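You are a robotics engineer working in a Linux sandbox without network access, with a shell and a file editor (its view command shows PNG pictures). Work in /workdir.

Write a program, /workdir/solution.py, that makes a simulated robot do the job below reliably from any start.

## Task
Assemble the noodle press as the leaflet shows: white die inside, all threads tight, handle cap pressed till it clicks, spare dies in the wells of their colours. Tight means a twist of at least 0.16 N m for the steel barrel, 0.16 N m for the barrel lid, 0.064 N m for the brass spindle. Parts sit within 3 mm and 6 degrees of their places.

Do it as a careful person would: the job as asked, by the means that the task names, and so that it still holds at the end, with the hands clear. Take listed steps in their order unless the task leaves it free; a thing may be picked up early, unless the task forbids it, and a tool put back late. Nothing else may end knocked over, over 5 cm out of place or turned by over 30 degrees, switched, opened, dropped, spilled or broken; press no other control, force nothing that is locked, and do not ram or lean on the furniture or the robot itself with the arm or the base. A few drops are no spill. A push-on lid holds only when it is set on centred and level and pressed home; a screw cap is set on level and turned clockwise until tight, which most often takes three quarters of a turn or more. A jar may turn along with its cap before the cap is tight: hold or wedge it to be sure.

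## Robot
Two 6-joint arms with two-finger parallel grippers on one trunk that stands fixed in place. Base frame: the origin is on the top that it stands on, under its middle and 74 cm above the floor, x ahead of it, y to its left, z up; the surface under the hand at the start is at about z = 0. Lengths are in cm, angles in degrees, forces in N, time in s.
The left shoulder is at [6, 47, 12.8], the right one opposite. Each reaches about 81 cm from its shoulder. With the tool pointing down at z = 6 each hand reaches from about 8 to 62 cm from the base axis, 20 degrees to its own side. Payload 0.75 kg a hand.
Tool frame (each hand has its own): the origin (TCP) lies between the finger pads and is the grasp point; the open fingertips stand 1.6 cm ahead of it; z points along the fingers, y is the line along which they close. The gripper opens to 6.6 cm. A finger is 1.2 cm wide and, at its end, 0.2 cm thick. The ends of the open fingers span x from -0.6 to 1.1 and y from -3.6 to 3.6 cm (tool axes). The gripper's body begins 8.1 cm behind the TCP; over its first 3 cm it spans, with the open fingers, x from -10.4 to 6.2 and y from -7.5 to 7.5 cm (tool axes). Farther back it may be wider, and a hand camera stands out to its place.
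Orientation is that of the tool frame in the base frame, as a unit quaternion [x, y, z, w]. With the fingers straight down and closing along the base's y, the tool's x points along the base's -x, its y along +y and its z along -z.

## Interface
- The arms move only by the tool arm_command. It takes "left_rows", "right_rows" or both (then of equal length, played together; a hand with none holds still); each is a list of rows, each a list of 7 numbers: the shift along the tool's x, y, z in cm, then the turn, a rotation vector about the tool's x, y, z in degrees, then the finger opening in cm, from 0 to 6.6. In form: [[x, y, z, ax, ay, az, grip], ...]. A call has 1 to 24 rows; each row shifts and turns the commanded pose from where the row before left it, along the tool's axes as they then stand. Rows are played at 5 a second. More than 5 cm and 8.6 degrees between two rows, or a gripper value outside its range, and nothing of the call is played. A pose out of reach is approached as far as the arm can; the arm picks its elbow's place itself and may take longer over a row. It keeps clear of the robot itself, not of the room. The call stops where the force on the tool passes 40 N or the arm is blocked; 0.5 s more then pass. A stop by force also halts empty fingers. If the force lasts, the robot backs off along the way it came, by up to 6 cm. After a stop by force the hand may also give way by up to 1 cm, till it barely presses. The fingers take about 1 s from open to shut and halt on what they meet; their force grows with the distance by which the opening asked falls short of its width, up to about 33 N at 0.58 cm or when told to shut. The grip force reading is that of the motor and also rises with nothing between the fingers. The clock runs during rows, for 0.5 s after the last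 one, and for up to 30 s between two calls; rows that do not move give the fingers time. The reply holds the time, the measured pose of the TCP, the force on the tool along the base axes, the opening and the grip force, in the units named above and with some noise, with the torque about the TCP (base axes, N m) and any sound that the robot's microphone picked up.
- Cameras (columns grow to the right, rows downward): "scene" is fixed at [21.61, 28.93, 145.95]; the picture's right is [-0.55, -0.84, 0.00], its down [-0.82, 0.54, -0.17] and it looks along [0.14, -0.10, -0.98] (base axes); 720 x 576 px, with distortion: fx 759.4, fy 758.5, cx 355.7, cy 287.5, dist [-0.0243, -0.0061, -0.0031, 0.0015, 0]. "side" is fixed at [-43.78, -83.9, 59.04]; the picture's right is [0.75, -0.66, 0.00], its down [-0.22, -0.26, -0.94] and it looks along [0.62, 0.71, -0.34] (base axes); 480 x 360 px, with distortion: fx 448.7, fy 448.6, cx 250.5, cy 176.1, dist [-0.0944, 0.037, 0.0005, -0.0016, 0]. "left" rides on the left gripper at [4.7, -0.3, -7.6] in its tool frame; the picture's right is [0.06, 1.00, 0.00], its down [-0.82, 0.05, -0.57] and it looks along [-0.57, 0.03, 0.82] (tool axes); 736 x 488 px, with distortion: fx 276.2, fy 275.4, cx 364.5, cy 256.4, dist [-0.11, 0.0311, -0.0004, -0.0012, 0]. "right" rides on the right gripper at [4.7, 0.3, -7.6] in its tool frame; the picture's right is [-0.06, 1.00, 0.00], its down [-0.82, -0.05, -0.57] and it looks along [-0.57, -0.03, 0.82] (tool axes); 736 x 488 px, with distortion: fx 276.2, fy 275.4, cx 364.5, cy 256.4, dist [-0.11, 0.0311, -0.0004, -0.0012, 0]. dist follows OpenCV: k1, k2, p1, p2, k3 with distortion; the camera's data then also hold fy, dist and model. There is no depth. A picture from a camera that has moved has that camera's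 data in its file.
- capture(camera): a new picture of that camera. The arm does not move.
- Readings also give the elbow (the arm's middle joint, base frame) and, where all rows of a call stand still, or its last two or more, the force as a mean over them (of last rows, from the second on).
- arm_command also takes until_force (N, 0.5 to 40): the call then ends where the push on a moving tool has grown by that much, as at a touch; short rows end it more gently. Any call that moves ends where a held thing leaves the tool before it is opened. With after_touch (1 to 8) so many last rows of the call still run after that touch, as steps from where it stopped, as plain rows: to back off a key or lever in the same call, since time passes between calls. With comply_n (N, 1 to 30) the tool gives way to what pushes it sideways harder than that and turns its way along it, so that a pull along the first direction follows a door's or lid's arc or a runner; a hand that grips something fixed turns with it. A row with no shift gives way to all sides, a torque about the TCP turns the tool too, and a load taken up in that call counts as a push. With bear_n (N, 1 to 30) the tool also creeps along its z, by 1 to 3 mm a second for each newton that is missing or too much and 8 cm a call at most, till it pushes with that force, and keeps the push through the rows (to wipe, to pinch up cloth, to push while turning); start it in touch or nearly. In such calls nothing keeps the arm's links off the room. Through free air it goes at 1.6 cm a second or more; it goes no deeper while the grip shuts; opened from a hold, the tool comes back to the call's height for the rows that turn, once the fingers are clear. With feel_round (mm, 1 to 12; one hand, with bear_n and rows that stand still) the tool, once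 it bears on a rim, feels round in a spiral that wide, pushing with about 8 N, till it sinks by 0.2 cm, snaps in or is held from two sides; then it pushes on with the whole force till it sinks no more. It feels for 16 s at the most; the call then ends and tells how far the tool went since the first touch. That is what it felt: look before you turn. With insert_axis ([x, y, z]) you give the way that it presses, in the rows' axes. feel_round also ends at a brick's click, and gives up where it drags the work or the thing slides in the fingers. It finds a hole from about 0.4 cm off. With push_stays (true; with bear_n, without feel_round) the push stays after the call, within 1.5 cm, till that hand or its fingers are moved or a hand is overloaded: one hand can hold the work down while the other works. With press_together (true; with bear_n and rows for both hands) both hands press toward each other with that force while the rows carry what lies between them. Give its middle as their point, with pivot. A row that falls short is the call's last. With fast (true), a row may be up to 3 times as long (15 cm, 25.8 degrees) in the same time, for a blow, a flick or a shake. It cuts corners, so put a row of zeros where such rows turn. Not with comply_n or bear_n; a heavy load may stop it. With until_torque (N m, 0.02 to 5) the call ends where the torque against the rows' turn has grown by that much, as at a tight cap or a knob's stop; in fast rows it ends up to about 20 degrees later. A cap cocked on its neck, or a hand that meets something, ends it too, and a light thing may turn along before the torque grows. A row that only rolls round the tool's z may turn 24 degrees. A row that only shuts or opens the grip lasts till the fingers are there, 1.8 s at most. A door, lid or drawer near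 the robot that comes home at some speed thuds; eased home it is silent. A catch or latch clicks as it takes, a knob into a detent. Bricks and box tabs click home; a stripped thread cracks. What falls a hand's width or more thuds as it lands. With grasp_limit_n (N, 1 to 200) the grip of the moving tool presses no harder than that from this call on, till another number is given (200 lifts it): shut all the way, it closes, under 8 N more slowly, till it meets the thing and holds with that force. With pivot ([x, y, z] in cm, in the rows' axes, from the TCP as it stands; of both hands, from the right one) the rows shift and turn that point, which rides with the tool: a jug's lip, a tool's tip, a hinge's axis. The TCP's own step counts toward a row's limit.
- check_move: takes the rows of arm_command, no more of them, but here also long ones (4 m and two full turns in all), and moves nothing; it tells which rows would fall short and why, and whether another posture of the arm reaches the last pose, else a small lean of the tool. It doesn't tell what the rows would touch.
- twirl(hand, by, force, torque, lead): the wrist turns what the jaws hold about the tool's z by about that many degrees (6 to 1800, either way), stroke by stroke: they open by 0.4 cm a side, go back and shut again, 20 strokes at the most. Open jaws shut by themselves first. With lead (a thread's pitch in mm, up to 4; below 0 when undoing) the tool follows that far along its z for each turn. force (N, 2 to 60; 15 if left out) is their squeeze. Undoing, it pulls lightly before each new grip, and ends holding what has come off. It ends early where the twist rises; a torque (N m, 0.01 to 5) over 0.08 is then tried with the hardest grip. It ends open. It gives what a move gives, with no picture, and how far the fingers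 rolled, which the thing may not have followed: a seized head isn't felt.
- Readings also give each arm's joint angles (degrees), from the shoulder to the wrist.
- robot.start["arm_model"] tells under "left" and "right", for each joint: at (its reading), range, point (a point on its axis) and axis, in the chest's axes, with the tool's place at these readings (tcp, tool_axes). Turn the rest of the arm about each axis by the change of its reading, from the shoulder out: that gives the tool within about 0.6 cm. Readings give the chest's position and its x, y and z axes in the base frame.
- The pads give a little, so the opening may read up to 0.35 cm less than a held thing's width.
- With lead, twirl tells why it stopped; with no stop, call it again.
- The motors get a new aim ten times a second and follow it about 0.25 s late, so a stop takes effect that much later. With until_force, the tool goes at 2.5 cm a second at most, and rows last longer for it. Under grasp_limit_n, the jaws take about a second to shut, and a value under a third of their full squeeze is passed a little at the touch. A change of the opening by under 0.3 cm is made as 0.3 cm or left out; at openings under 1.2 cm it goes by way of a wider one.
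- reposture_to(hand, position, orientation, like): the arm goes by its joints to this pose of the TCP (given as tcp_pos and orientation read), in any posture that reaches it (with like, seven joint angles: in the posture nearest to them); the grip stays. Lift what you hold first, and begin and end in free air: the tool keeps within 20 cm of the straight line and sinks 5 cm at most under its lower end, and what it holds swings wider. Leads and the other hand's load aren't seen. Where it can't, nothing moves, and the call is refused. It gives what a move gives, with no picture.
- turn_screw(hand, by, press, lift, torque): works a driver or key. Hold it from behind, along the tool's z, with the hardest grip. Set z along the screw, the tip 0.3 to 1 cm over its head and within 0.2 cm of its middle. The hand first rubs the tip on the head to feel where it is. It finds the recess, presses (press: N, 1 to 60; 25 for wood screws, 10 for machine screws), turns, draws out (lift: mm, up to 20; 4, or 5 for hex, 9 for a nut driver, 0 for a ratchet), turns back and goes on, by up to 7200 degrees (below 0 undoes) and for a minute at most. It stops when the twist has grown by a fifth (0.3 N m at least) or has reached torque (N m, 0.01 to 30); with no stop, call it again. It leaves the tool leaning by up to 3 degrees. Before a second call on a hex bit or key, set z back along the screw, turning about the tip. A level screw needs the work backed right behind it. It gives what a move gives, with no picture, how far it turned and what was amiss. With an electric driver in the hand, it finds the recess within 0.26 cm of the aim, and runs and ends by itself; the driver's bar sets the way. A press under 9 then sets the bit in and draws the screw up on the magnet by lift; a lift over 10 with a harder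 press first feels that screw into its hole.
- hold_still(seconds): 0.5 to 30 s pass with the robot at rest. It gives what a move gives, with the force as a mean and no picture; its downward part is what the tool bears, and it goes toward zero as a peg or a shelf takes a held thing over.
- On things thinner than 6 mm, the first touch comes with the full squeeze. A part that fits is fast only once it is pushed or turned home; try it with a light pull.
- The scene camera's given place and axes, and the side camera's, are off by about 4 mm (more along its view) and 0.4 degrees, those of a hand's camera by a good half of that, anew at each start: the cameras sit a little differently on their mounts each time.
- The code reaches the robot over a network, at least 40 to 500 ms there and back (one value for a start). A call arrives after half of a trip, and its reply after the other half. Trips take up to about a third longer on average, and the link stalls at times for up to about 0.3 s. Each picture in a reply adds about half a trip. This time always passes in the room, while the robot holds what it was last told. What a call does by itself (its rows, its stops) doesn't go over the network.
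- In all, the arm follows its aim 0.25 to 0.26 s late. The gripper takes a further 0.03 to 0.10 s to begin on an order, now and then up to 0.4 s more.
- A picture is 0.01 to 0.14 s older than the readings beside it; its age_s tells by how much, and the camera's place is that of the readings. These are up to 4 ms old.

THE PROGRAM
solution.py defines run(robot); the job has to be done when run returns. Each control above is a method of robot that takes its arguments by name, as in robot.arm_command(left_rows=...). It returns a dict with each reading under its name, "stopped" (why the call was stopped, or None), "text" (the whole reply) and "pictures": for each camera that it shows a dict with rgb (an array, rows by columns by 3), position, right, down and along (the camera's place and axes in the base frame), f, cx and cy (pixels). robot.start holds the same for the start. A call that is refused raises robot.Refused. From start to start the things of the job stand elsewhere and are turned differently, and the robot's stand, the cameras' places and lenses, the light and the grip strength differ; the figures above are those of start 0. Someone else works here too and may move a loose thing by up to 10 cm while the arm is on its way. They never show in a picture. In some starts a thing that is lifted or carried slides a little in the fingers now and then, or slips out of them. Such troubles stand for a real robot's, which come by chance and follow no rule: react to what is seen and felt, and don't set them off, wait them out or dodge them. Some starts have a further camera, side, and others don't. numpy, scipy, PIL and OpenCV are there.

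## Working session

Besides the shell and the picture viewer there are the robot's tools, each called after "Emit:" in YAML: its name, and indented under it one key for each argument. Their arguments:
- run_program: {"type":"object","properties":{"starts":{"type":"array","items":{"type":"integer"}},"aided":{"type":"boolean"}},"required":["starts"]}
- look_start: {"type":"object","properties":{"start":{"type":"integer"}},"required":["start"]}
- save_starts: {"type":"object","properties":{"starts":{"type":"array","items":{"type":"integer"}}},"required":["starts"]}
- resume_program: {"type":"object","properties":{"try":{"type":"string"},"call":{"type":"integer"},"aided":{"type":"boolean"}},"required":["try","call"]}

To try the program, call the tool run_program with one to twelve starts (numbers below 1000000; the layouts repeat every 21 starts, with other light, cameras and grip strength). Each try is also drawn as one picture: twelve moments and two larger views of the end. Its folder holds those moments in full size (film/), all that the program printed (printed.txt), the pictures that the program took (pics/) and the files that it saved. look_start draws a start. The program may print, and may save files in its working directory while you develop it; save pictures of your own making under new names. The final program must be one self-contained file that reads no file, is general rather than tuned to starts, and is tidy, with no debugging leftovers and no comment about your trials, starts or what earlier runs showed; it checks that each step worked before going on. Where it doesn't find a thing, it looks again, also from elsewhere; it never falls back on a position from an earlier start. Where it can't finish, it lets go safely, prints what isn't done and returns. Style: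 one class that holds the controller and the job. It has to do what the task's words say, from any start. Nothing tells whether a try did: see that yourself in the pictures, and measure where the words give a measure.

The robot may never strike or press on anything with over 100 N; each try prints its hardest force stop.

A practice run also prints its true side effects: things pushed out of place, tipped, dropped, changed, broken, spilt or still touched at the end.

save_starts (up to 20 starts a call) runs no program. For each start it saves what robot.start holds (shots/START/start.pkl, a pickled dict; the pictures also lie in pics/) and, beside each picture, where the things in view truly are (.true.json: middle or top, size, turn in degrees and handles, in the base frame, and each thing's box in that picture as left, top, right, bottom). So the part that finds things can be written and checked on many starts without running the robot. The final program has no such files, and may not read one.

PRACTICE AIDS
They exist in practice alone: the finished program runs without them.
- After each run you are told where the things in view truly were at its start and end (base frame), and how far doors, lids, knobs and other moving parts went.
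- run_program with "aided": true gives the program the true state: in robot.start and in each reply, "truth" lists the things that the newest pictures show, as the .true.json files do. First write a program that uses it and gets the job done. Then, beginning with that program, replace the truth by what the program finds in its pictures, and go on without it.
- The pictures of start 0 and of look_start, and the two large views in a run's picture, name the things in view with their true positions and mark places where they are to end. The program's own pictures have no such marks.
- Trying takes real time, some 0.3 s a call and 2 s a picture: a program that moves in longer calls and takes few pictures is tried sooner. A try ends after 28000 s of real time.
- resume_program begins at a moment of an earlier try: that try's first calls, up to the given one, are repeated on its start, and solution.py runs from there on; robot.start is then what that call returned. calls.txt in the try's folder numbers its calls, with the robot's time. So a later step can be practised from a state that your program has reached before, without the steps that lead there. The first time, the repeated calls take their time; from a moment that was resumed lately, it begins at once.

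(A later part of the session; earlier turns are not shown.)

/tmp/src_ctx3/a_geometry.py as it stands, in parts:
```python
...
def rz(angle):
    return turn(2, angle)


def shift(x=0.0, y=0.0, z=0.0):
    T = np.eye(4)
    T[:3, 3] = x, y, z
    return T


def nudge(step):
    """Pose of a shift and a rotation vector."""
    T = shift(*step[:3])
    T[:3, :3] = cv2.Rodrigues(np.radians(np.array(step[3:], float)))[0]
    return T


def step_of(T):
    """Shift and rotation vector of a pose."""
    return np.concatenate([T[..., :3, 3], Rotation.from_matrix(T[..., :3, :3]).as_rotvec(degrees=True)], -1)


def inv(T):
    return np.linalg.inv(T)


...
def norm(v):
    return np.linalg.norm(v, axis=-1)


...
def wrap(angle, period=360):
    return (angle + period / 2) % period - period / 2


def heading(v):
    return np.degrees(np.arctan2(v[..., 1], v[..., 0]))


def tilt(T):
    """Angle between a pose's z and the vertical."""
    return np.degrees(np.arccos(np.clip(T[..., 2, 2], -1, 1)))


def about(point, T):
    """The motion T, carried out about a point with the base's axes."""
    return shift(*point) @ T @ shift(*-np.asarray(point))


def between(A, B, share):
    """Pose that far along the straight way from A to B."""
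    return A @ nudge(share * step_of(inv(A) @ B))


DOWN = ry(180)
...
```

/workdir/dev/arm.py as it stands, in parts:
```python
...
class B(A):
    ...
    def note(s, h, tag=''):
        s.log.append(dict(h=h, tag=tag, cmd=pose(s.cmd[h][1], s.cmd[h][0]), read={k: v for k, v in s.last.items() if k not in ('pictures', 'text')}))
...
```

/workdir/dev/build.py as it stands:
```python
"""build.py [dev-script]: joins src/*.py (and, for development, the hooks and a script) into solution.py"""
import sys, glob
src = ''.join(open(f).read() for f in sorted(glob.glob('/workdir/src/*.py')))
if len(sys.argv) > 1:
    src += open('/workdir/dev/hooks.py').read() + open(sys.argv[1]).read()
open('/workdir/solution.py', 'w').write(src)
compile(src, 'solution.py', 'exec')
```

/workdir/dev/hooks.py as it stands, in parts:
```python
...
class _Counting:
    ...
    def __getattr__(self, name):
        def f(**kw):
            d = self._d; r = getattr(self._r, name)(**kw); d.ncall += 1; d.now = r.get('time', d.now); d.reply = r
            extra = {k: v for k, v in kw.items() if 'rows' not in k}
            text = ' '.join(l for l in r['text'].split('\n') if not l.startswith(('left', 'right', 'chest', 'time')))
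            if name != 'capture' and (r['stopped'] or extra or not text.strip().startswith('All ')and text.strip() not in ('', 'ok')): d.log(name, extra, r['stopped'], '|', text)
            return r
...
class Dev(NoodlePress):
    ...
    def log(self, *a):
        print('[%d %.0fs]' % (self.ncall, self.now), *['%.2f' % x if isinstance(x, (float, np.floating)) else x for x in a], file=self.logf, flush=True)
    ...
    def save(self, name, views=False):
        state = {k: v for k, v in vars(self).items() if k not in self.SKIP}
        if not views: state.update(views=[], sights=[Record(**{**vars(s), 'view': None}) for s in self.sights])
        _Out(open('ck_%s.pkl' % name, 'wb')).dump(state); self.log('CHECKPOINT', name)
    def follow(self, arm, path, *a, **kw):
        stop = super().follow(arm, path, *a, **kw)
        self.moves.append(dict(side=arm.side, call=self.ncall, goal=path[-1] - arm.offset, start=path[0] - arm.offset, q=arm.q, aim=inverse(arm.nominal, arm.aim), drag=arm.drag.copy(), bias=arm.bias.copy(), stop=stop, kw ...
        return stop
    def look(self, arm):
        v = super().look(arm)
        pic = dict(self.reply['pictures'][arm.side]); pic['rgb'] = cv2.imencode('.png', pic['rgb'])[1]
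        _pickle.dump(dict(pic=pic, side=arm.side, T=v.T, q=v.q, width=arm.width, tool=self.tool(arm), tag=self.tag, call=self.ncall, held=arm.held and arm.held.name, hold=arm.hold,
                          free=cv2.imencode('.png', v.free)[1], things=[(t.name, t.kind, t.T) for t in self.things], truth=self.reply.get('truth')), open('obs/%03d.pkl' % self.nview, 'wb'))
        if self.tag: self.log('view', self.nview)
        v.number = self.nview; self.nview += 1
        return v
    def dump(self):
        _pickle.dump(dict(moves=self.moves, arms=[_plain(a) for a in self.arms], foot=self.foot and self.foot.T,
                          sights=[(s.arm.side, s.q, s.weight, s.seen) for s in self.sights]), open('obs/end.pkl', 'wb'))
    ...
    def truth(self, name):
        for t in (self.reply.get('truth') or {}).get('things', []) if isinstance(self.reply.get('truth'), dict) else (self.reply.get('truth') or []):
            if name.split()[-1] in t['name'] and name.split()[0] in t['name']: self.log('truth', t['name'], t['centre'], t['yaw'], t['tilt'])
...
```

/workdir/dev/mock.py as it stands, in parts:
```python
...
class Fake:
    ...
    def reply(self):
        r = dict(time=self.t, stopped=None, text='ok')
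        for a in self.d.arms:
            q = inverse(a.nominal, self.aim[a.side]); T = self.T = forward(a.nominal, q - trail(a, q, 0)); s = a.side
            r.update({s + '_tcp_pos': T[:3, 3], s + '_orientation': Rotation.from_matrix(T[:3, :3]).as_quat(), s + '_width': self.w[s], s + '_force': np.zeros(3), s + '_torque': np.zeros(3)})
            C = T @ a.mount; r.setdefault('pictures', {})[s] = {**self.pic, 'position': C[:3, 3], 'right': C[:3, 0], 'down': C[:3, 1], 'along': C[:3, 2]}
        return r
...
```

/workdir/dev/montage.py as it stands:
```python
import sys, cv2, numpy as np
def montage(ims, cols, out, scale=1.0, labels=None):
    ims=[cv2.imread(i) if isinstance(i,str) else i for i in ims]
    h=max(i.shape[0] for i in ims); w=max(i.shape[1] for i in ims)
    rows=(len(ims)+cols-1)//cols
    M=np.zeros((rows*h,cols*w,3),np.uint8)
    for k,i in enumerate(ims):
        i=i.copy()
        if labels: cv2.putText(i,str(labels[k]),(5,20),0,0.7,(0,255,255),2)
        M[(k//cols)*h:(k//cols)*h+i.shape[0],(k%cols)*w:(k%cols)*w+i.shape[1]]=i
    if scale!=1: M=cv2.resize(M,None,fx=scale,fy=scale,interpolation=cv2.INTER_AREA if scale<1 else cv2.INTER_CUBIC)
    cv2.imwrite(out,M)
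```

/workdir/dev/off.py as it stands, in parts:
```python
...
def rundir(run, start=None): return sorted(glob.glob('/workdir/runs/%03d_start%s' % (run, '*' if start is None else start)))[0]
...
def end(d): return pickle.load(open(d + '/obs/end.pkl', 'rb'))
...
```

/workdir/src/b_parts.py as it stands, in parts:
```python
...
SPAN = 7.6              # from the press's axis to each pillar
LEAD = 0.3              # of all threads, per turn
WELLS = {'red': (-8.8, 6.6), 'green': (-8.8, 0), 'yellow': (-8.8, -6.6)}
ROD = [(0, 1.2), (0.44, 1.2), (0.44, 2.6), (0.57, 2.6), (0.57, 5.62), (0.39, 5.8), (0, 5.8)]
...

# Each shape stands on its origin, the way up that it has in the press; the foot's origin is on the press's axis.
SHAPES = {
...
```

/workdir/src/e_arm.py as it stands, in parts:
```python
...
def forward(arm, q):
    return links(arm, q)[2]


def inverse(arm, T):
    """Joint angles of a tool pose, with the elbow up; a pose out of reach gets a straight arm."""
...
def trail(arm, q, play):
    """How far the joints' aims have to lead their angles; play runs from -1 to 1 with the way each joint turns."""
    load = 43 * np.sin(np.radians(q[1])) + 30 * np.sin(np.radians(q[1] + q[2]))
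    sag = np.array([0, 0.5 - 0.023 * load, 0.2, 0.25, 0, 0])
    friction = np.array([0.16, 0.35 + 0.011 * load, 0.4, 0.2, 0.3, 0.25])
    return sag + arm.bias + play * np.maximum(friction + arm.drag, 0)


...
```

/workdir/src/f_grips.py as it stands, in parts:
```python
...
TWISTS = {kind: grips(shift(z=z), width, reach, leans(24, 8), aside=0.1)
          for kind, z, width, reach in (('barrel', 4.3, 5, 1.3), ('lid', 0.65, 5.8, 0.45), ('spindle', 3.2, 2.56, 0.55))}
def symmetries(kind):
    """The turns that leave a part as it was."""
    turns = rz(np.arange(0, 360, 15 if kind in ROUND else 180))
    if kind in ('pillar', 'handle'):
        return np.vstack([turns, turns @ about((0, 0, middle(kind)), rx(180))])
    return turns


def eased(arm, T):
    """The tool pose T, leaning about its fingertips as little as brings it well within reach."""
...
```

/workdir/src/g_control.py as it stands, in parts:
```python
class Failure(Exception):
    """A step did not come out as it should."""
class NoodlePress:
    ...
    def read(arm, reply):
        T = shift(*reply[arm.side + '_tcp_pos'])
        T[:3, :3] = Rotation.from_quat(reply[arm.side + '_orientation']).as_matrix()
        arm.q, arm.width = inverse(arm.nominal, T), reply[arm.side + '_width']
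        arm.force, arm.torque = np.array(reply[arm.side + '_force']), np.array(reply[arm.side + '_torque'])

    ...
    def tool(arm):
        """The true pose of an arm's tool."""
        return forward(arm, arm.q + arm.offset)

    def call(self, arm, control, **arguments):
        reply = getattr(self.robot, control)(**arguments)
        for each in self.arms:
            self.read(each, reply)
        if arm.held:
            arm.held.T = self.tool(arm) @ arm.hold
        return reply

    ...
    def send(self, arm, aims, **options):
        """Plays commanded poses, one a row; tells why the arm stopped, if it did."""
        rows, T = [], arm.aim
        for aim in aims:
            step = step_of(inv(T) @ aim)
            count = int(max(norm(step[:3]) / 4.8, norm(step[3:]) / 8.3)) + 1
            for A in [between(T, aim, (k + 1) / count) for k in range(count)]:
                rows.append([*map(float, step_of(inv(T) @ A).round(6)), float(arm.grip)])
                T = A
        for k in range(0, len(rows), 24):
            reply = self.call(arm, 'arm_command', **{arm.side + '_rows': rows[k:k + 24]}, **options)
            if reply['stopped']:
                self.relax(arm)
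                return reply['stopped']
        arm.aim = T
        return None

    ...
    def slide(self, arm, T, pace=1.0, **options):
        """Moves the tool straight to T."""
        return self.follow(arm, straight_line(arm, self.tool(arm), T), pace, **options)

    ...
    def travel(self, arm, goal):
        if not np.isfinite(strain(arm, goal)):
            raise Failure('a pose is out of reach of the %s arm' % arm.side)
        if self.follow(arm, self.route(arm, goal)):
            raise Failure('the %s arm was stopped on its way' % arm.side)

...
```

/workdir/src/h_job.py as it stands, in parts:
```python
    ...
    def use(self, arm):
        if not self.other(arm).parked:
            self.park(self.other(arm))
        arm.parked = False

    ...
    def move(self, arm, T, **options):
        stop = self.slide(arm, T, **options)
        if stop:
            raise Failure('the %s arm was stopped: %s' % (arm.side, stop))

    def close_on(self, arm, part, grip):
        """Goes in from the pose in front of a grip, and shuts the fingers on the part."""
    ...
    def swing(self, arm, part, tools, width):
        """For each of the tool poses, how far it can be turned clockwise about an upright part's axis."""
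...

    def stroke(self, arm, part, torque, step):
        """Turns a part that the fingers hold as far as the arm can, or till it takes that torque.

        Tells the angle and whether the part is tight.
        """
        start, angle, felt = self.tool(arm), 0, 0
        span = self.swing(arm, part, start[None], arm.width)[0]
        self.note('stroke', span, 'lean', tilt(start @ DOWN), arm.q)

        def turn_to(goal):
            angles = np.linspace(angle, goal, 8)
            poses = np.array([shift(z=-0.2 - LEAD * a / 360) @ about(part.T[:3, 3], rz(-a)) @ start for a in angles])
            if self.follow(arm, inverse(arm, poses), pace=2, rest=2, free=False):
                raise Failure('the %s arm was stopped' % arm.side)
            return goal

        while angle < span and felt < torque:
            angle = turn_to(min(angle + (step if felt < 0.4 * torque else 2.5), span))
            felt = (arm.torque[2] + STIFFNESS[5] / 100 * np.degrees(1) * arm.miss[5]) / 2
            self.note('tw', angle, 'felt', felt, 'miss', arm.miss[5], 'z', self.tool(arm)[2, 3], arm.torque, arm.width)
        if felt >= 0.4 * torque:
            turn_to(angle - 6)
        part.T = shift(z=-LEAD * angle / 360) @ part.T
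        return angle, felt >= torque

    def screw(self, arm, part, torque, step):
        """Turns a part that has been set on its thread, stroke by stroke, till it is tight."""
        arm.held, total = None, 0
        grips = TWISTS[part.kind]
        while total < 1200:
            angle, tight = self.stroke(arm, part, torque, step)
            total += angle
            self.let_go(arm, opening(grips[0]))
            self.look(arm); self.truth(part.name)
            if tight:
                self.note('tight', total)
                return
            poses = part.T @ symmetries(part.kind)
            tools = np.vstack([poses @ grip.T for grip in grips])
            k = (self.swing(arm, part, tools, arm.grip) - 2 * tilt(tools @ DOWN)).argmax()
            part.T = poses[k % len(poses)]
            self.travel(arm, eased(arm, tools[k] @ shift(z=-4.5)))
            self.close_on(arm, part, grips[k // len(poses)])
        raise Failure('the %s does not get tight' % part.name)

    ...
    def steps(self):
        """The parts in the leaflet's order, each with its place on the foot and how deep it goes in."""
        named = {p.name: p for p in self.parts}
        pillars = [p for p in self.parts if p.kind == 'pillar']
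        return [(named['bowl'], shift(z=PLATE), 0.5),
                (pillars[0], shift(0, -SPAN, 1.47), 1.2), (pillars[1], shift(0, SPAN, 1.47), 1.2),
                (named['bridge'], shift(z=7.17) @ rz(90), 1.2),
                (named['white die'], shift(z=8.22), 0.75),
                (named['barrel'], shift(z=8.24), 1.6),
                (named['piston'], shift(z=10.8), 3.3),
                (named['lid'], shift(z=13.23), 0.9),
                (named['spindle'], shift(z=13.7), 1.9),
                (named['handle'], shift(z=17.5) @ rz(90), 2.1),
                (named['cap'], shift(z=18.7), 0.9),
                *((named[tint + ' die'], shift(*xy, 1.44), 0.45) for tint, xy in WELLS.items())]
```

```bash
cd /workdir/dev; cat > t_moves.py <<'E'
"""t_moves.py RUN START from to"""
from off import *
e=end(rundir(int(sys.argv[1]),sys.argv[2])); arms={a.side:a for a in e['arms']}
f=lambda v,n=2:' '.join(('%5.'+str(n)+'f')%x for x in v)
for m in e['moves']:
    if int(sys.argv[3])<=m['call']<=int(sys.argv[4]):
        a=arms[m['side']].nominal; err=(forward(a,m['q'])-forward(a,m['goal']))[:3,3]
        print(m['call'],'F' if m['kw'].get('free',True) else 'c','d',f(m['goal']-m['start'],1),'|miss',f(m['goal']-m['q']),'|xyz',f(err),'|b',f(m['bias'],1),'|dr',f(m['drag'],1))
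E
python3 t_moves.py 18 9 573 586;  python3 t_moves.py 18 9 651 657; grep -c . ../runs/018_start9/calls.txt; sed -n '574,588p' ../runs/018_start9/calls.txt | tr '\n' ';'
```

```text
573 c d   0.0   0.0  -0.0  -0.0   0.0   0.0 |miss -0.02 -0.01  0.22 -0.01 -0.53  0.05 |xyz  0.03  0.07  0.02 |b  -0.0  -0.0  -0.9   0.1  -0.1  -0.3 |dr  -0.1   0.2  -0.0   0.2  -0.3   0.1
575 F d  -0.9  -7.7   3.4  -1.1   4.3   1.0 |miss -0.25 -0.10  0.75  0.29 -0.70 -0.57 |xyz  0.24  0.06  0.31 |b  -0.1  -0.1  -0.6   0.2  -0.3  -0.5 |dr  -0.0   0.3   0.2   0.2  -0.5  -0.1
579 F d   3.1  41.3 -77.7 -16.6  80.8 -295.3 |miss -0.31 -0.87  1.01 -0.28 -0.63  0.42 |xyz  0.34  0.18 -0.29 |b  -0.2  -0.4  -0.3   0.1  -0.5  -0.3 |dr  -0.1   0.0  -0.1   0.2  -0.6  -0.2
580 F d  -0.3   2.1   0.5  -0.3   0.9   0.4 |miss -0.10 -0.01  1.68 -0.27 -1.14  0.15 |xyz  0.05  0.22  0.81 |b  -0.2  -0.4   0.3  -0.0  -0.9  -0.3 |dr  -0.1   0.0   0.3   0.3  -0.6  -0.2
581 F d  -0.1  -0.0   1.7  -0.3  -1.1   0.2 |miss -0.08  0.05  0.02 -0.28  0.00  0.16 |xyz  0.12  0.12  0.05 |b  -0.3  -0.4   0.3  -0.1  -0.9  -0.2 |dr  -0.1   0.0   0.3   0.4  -0.6  -0.1
582 F d  -0.1   0.2  -0.3  -0.3   0.2   0.2 |miss -0.09  0.06  0.40 -0.03  0.08  0.07 |xyz  0.13  0.01  0.25 |b  -0.3  -0.3   0.5  -0.1  -0.9  -0.2 |dr  -0.0   0.0   0.2   0.4  -0.6  -0.1
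583 F d  -0.1   0.6  -1.1  -0.0   1.0   0.1 |miss  0.01  0.67 -0.75 -0.15  0.61 -0.11 |xyz  0.02  0.04  0.24 |b  -0.3  -0.1   0.2  -0.2  -0.7  -0.2 |dr  -0.0   0.2   0.4   0.4  -0.4  -0.1
584 F d   0.0   0.0   1.1  -0.1  -0.6  -0.1 |miss -0.05 -0.20 -0.67  0.33  0.14 -0.02 |xyz -0.07 -0.02 -0.52 |b  -0.3  -0.2  -0.0  -0.1  -0.6  -0.2 |dr  -0.0   0.2   0.2   0.3  -0.5  -0.1
585 F d  -0.0  -0.2  -0.7   0.3   0.1  -0.0 |miss  0.02 -0.10  0.57 -0.28 -0.16  0.10 |xyz  0.09  0.01  0.18 |b  -0.3  -0.2   0.2  -0.1  -0.7  -0.2 |dr  -0.0   0.2   0.1   0.2  -0.5  -0.1
586 c d   0.0  -2.9   9.6  -0.3  -6.4   0.1 |miss  0.06 -0.14 -0.71 -0.06  0.46 -0.14 |xyz -0.01 -0.03 -0.49 |b  -0.3  -0.2   0.2  -0.1  -0.7  -0.2 |dr  -0.0   0.2   0.1   0.2  -0.5  -0.1
653 F d   0.1   0.7  -3.0  -0.1   2.2 -299.8 |miss  0.01 -0.69  1.76 -0.04 -0.65 -0.17 |xyz  0.13 -0.13  0.26 |b  -0.2  -1.2   1.8  -0.3  -1.6  -0.2 |dr  -0.0  -0.2  -0.3   0.3  -0.5  -0.1
654 F d   0.0   2.4   1.1  -0.0   0.9  -0.2 |miss -0.03  0.29  0.32  0.08 -0.31  0.06 |xyz -0.06  0.07  0.42 |b  -0.2  -1.1   1.9  -0.2  -1.7  -0.2 |dr  -0.0  -0.1  -0.2   0.3  -0.6  -0.1
655 F d  -0.0   0.3   0.3   0.1  -0.3   0.1 |miss -0.02  0.38 -0.63 -0.16  0.20  0.07 |xyz -0.02  0.12  0.03 |b  -0.2  -0.9   1.7  -0.3  -1.7  -0.2 |dr  -0.0   0.0  -0.3   0.2  -0.6  -0.1
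656 F d  -0.0   0.4  -0.8  -0.2   0.3   0.1 |miss  0.03 -0.06 -0.20 -0.04  0.11  0.16 |xyz -0.00 -0.02 -0.16 |b  -0.2  -1.0   1.6  -0.3  -1.6  -0.1 |dr  -0.0  -0.0  -0.3   0.2  -0.6  -0.1
657 c d   0.0  -2.4   8.1  -0.0  -5.8   0.2 |miss -0.00 -0.09 -0.69  0.05  0.40  0.06 |xyz -0.02  0.00 -0.44 |b  -0.2  -1.0   1.6  -0.3  -1.6  -0.1 |dr  -0.0  -0.0  -0.3   0.2  -0.6  -0.1
728
574 1215.9 s arm_command;575 1218.4 s arm_command;576 1218.5 s capture;577 1224.8 s arm_command;578 1230.2 s arm_command;579 1232.2 s arm_command;580 1234.3 s arm_command;581 1235.8 s arm_command;582 1237.2 s arm_command;583 1238.6 s arm_command;584 1240.0 s arm_command;585 1241.6 s arm_command;586 1243.9 s arm_command;587 1245.1 s arm_command;588 1247.3 s arm_command;
```

```bash
cd /workdir; cat > dev/x7.py <<'E'
def run(robot):
    d = Dev(robot, '/workdir/runs/017_start9/ck_orb.pkl'); d.tag = 'job'; arm = d.left
    def rows(r): return d.call(arm, 'arm_command', left_rows=[[*map(float, x), 6.6] for x in r])
    def resync():
        T = arm.aim; t = d.now
        d.call(arm, 'reposture_to', hand='left', position=list(T[:3, 3]), orientation=list(Rotation.from_matrix(T[:3, :3]).as_quat()), like=[float(x) for x in d.reply['left_joint angles']]); d.log('resync took', d.now - t)
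    def measure(name):
        qs = []
        for s in (1, -1):
            d.send(arm, [forward(arm.nominal, q0 + s * 3 * k * np.array([1, 1, -1, 1, 1, 1])) for k in (.5, 1, 1, .7, .4, .2, .1, 0, 0)]); qs.append(arm.q)
        q = np.mean(qs, 0); d.log(name, 'q', q - q0, 'half', (qs[0] - qs[1]) / 2, 'pose', step_of(inv(forward(arm.nominal, q0)) @ forward(arm.nominal, q)))
    try:
        d.use(arm); T0 = shift(52, 27, 19) @ rz(-20) @ DOWN @ rz(-140); d.room = []; d.travel(arm, shift(-8, 4) @ T0); d.move(arm, shift(-2, 0) @ T0); q0 = arm.q.copy(); d.log(q0)
        measure('as is'); resync(); measure('resynced'); measure('again')
        for k in range(5): rows(24 * [[0, 0.004, 0, 0, 0, 0.004]])
        rows([[0, -0.48, 0, 0, 0, -0.48]]); measure('tiny rows'); resync()
        for k in range(2):
            for e in (q0[2], 11, q0[2]): d.send(arm, [forward(arm.nominal, q0 + (e - q0[2]) * np.array([0, -.5, 1, 0, -.5, 0]))] * 2)
        measure('stretched'); resync()
        A = forward(arm.nominal, q0)
        for k in range(2):
            d.send(arm, [A @ shift(.1) @ rz(a) @ shift(-.1, 0, a / 1200) for a in range(0, 281, 4)]); d.send(arm, [forward(arm.nominal, q) for q in np.linspace(inverse(arm.nominal, arm.aim), q0, 40)])
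        measure('rolled'); resync()
        for k in range(12): d.send(arm, [forward(arm.nominal, q0 + s * np.array([.1, 1, .4, .2, .3, .2])) for s in (1, 1, 0)])
        measure('leads'); resync()
        for k in range(2):
            d.send(arm, [forward(arm.nominal, q0 + s * np.array([-10, -30, 40, 30, -10, 60])) for s in np.r_[np.linspace(0, 1, 12), np.linspace(1, 0, 12)]])
        measure('travel'); resync(); measure('resynced')
        tq = []
        for k in range(8): d.call(arm, 'hold_still', seconds=0.5); tq.append(np.r_[arm.torque, arm.force])
        d.log('hold', np.mean(tq, 0), np.std(tq, 0)); d.log(d.reply['text']); d.log(list(d.reply))
    except Exception: d.log(_tb.format_exc()); print('FAILED')
E
python3 dev/build.py dev/x7.py; cd dev; python3 mock.py 17 9 orb dev/x7.py; head -3 /tmp/mock/log.txt
```

```text
FAILED
[544 8s] [ -24.11   37.21   49.12   -0.9    92.73 -141.47]
[546 13s] as is q [0.32 0.72 0.42 0.04 0.25 0.32] half [-0. -0.  0.  0.  0. -0.] pose [-0.31 -0.14  0.83 -0.83 -1.11 -0.02]
[546 13s] Traceback (most recent call last):
```

```bash
cd /workdir; sed -i 's/shift(-2, 0) @ T0/shift(3, -2) @ T0/; s/shift(52, 27, 19)/shift(53, 25, 19)/' dev/x7.py; cd dev; sed -i "s/r = dict(time=self.t, stopped=None, text='ok')/r = {'time': self.t, 'stopped': None, 'text': 'ok', 'left_joint angles': [0] * 7, 'right_joint angles': [0] * 7}/" mock.py;  python3 mock.py 17 9 orb dev/x7.py; head -1 /tmp/mock/log.txt; cd ..; python3 dev/build.py dev/x7.py
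```

```text
[544 9s] [ -25.29   64.13    1.11   -0.9   113.81 -142.66]
```

```bash
cd /workdir; sed -i 's/shift(3, -2) @ T0/shift(1.1, 0) @ T0/' dev/x7.py; cd dev; python3 mock.py 17 9 orb dev/x7.py; head -1 /tmp/mock/log.txt; cd ..; python3 dev/build.py dev/x7.py
```

```text
[544 9s] [ -24.23   51.14   25.22   -0.9   102.7  -141.6 ]
```

Emit:
resume_program:
  try: "017_start9"
  call: 542

```text
start 9: the program ran to its end; ended at 1305 s after 70 calls; force stops 0; side effects: none; picture: runs/019_start9/film.png
truly, at the start (base frame, cm): noodle bowl middle [40.6, 27.3, 3.3], turned 174.0 degrees; steel pillar middle [31.5, 24.8, 4.7], turned -90.0 degrees; steel pillar middle [48.5, 40.6, 4.7], turned -15.0 degrees; press bridge middle [36.7, 44.1, 2.1], turned 52.0 degrees; white noodle die middle [16.8, 36.2, 1.7], turned 122.0 degrees; red noodle die middle [23.0, 10.3, 2.0], turned -58.0 degrees; green noodle die middle [30.6, -15.8, 2.0], turned 24.0 degrees; yellow noodle die middle [49.8, -7.0, 2.0], turned -173.0 degrees; orange piston middle [25.9, 31.3, 3.1], turned -89.0 degrees; cross handle middle [26.3, -23.0, 1.8], turned -167.0 degrees; steel barrel middle [19.5, 23.0, 4.1], turned 172.0 degrees; barrel lid middle [22.5, 2.7, 2.4], turned 83.0 degrees; brass spindle middle [34.5, -5.2, 2.5], turned -7.0 degrees; handle cap middle [36.6, -24.0, 2.0], turned -180.0 degrees; pastry board middle [34.5, 8.8, 1.7], turned -90.0 degrees; press foot middle [39.1, 8.8, 2.6], turned -90.0 degrees
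truly, at the end (base frame, cm): noodle bowl middle [42.0, 8.8, 4.7], turned 95.0 degrees; steel pillar middle [42.1, 16.4, 6.2], turned -31.0 degrees; steel pillar middle [42.0, 1.2, 6.2], turned 35.0 degrees; press bridge middle [42.1, 8.8, 9.3], turned 90.0 degrees; red noodle die middle [23.0, 10.3, 2.0], turned -58.0 degrees; green noodle die middle [30.6, -15.8, 2.0], turned 24.0 degrees; yellow noodle die middle [49.8, -7.0, 2.0], turned -173.0 degrees; orange piston middle [42.0, 8.8, 13.0], turned 124.0 degrees; cross handle middle [26.3, -23.0, 1.8], turned -167.0 degrees; steel barrel middle [42.1, 8.8, 12.4], turned -12.0 degrees; barrel lid middle [42.1, 8.8, 15.6], turned -145.0 degrees; brass spindle middle [34.6, -4.9, 2.5], turned 73.0 degrees; handle cap middle [36.6, -24.0, 2.0], turned -180.0 degrees; noodle press leaflet middle [61.9, 38.8, 13.3], turned -90.0 degrees; yellow t-shirt middle [31.6, -41.2, 1.2], its own corners (two of the hem, then the upper outer ends) [[19.1, -34.1, 0.2], [20.4, -33.8, 1.2], [29.2, -42.2, 1.6], [29.7, -43.8, 0.5]], the middle of its top edge [21.8, -48.3, 0.9], 25% lying open; press foot middle [39.1, 8.8, 2.6], turned -90.0 degrees
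```

```bash
cd /workdir; grep -v "None | $" runs/019_start9/log.txt | grep -v "^.* reposture_to" | cut -c1-170
```

```text
[544 1136s] [ -24.26   50.99   24.88   -0.64  102.83 -141.58]
[546 1141s] as is q [ 0.17  1.55 -0.62  0.1   0.8   0.21] half [ 0.15  1.17 -0.28  0.14  0.14  0.01] pose [-0.13 -0.16  1.12 -0.99 -1.41  0.01]
[547 1142s] resync took 0.80
[549 1147s] resynced q [-0.05  1.71  0.22  0.14  0.07 -0.05] half [ 0.1   0.96  0.04  0.24 -0.04 -0.07] pose [ 0.04 -0.05  1.71 -1.14 -1.65 -0.04]
[551 1152s] again q [ 0.04  1.64  0.22 -0.16  0.07  0.06] half [ 0.14  1.13 -0.29  0.07  0.14  0.11] pose [ 0.04 -0.03  1.64 -1.33 -1.41  0.04]
[559 1184s] tiny rows q [ 0.38  2.63 -1.68 -0.12  0.85 -0.22] half [ 0.14  1.29 -0.48  0.14  0.27  0.02] pose [ 0.04 -0.46  1.61 -1.21 -1.34 -0.58]
[560 1185s] resync took 0.90
[568 1197s] stretched q [-0.02  1.73  0.04  0.09  0.3  -0.1 ] half [ 0.12  1.21 -0.36  0.19  0.16 -0.04] pose [ 0.   -0.04  1.63 -1.22 -1.67 -0.12]
[569 1197s] resync took 0.80
[581 1253s] rolled q [-0.38  2.88 -3.53  0.03  2.83 -0.59] half [ 0.14  1.42 -0.64  0.14  0.36  0.13] pose [ 0.26  0.21  0.9  -1.33 -1.74 -0.22]
[582 1254s] resync took 0.90
[596 1274s] leads q [-0.03  1.43  0.37  0.18  0.03 -0.02] half [ 0.19  1.25 -0.43  0.07  0.22 -0.01] pose [-0.02 -0.05  1.52 -1.   -1.54 -0.04]
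[597 1275s] resync took 0.80
[601 1290s] travel q [ 0.06  1.73  0.16  0.   -0.03  0.08] half [ 0.08  1.3  -0.58  0.25  0.29 -0.04] pose [ 0.04 -0.12  1.69 -1.15 -1.45  0.01]
[602 1291s] resync took 0.80
[604 1296s] resynced q [ 0.06  1.38  0.62 -0.06 -0.2   0.06] half [ 0.14  1.17 -0.26  0.2   0.17 -0.06] pose [-0.01 -0.06  1.6  -1.17 -1.37 -0.01]
[612 1305s] hold [-0.01  0.03 -0.   -0.94  0.51  0.08] [0.01 0.02 0.01 0.53 0.52 0.46]
[612 1305s] time: 1305.0
left_tcp_pos: [54.45, 24.81, 18.62]
left_orientation: [0.853, -0.523, 0.005, 0.007]
left_force: [-0.3, 1.1, 0.2]
left_mean force: [-1.2, 0.54, 0.12]
left_torque: [0.0, -0.01, 0.0]
left_width: 6.61
left_gripper_force: 0.2
left_joint angles: [24.3, 40.1, 0.0, 37.1, 0.9, 102.3, 141.4]
left_elbow: [27.79, 37.19, 31.87]
right_tcp_pos: [28.97, -42.17, 20.02]
right_orientation: [-0.136, 0.99, -0.023, 0.012]
right_force: [0.5, -0.3, -0.2]
right_mean force: [-0.33, -0.25, -0.05]
right_torque: [-0.04, 0.01, 0.01]
right_width: 6.61
right_gripper_force: 0.1
right_joint angles: [14.2, -24.1, 0.0, 119.1, -2.8, 83.9, -1.2]
right_elbow: [-0.58, -48.68, 42.59]
chest position: [-0.0, -0.0, 12.79]
chest axes: [[1.0, 0.0, 0.0], [0.0, 1.0, 0.0], [0.0, 0.0, 1.0]]
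[612 1305s] ['stopped', 'text', 'time', 'left_tcp_pos', 'left_orientation', 'left_force', 'left_mean force', 'left_torque', 'left_width', 'left_gripper_force', 'left_join
```

```bash
cd /workdir
python3 - <<'E'
p='src/g_control.py'; s=open(p).read()
a=s.index("        rows, T = [], arm.aim"); b=s.index("        for k in range(0, len(rows), 24):")
s=s[:a]+'''        rows, T = [], arm.aim
        for aim in aims:
            step = step_of(inv(T) @ aim)
            count = int(max(norm(step[:3]) / 4.8, norm(step[3:]) / 8.3)) + 1
            for A in [between(T, aim, (k + 1) / count) for k in range(count)]:
                row = step_of(inv(T) @ A).round(2)      # the robot takes two decimals
                rows.append([*map(float, row), float(arm.grip)])
                T = T @ nudge(row)
'''+s[b:]
open(p,'w').write(s)
p='src/b_parts.py'; s=open(p).read()
s=s.replace("LEAD = 0.3              # of all threads, per turn\n","")
s=s.replace("# Each shape stands","""# Each thread's lead per turn, and the torque to be read at the end: what is asked, with a margin for the wrist's friction.
THREADS = {'barrel': (0.3, 0.28), 'lid': (0.3, 0.28), 'spindle': (0.175, 0.17)}

# Each shape stands""")
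open(p,'w').write(s)
p='src/h_job.py'; s=open(p).read()
a=s.index("    def stroke("); b=s.index("    def screw(")
s=s[:a]+'''    def stroke(self, arm, part):
        """Turns a part that the fingers hold as far as the arm can, or till it is tight.

        Tells the angle and whether the part is tight.
        """
        (lead, torque), start = THREADS[part.kind], self.tool(arm)
        span = self.swing(arm, part, start[None], arm.width)[0]
        self.note('stroke', span, 'lean', tilt(start @ DOWN), arm.q)

        def turn_to(goal, **options):
            angles = np.linspace(angle, goal, int(abs(goal - angle) / 3) + 2)
            poses = np.array([shift(z=-0.2 - lead * a / 360) @ about(part.T[:3, 3], rz(-a)) @ start for a in angles])
            stop = self.follow(arm, inverse(arm, poses), pace=1.5, free=False, **options)
            if stop and 'torque' not in stop:
                raise Failure('the %s arm was stopped: %s' % (arm.side, stop))
            turned = goal + wrap(heading(start[:, 1]) - heading(self.tool(arm)[:, 1]) - goal, 360)
            self.note('tw', goal, turned, 'miss', arm.miss[5], 'z', self.tool(arm)[2, 3], arm.torque, arm.width)
            return turned if stop else goal, bool(stop)

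        angle, careful, tight = 0, 0, False
        while angle < span and not tight:
            if careful:
                angle, careful = turn_to(angle + 2.5)[0], careful - 1
            else:
                angle, stopped = turn_to(min(angle + 85, span), until_torque=0.35 * torque)
                careful = 4 * stopped
            if arm.torque[2] > 0.4 * torque:
                careful = 4
            tight = arm.torque[2] >= torque
        if careful:
            turn_to(angle - 6)
        part.T = shift(z=-lead * angle / 360) @ part.T
        return angle, tight

'''+s[b:]
s=s.replace("def screw(self, arm, part, torque, step):","def screw(self, arm, part):").replace("self.stroke(arm, part, torque, step)","self.stroke(arm, part)").replace("while total < 1200:","while total < 2400:")
s=s.replace("shift(z=13.7), 1.9","shift(z=14), 1.6").replace("shift(z=17.5) @ rz(90)","shift(z=17.8) @ rz(90)").replace("shift(z=18.7), 0.9","shift(z=19), 0.9")
open(p,'w').write(s)
p='dev/hooks.py'; s=open(p).read()
s+='''    def adopt(self, arm, grip=None):
        T = arm.aim = forward(arm.nominal, arm.q + trail(arm, arm.q, 0) - arm.bias); arm.bias[:] = 0; arm.drag[:] = 0
        if grip is not None: arm.grip = grip
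        self.call(arm, 'reposture_to', hand=arm.side, position=list(T[:3, 3]), orientation=list(Rotation.from_matrix(T[:3, :3]).as_quat()), like=[float(x) for x in getattr(self, 'reply', self.robot.start)[arm.side + '_joint angles']])
'''
s=s.replace("if name != 'capture' and (r['stopped'] or extra or not text.strip().startswith('All ')and text.strip() not in ('', 'ok')): d.log(name, extra, r['stopped'], '|', text)","if name != 'capture' and (r['stopped'] or text.strip() not in ('', 'ok')): d.log(name, r['stopped'], '|', text, {k: r[k] for k in r if 'sound' in k or 'heard' in k} or '')")
open(p,'w').write(s)
E
cat > dev/x8.py <<'E'
def run(robot):
    d = Dev(robot, '/workdir/runs/018_start9/ck_sp_on.pkl'); d.tag = 'job'; arm, R = d.arms; d.ncall = 728
    try:
        d.adopt(R); d.adopt(arm, 0); arm.held = None
        part = d.part('spindle'); part.T = d.foot.T @ shift(z=14.1)
        d.screw(arm, part); d.save('s8')
        for k in range(2):
            tools = part.T @ symmetries('spindle') @ TWISTS['spindle'][3].T; q = inverse(arm, tools); j = np.abs(q[:, 5] - 60 + 120 * k).argmin()
            d.travel(arm, eased(arm, tools[j] @ shift(z=-4.5))); d.look(arm)
        part.T = (part.T @ symmetries('spindle'))[j]; d.close_on(arm, part, TWISTS['spindle'][3]); T = d.tool(arm)
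        for a in [*np.arange(0, -26, -2.5), *np.arange(-25, 50, 2.5)]:
            d.slide(arm, shift(z=-0.2) @ about(part.T[:3, 3], rz(-a)) @ T, free=False); d.log('a', a, 'miss', arm.miss[5], arm.torque[2], d.tool(arm)[2, 3], arm.width)
            if arm.torque[2] > 0.55: break
        d.look(arm); d.truth('brass spindle'); d.truth('press bridge')
    except Exception: d.log(_tb.format_exc()); print('FAILED')
    finally:
        d.dump(); print('real %.0f robot %.0f calls %d' % (_time.time() - d.t0, d.now, d.ncall))
E
cd dev; python3 mock.py 18 9 sp_on dev/x8.py; tail -4 /tmp/mock/log.txt; cd ..; python3 dev/build.py dev/x8.py
```

```text
FAILED
real 8 robot 380 calls 869
  File "<string>", line 6, in run
  File "<string>", line 1449, in screw
Failure: the spindle does not get tight
```

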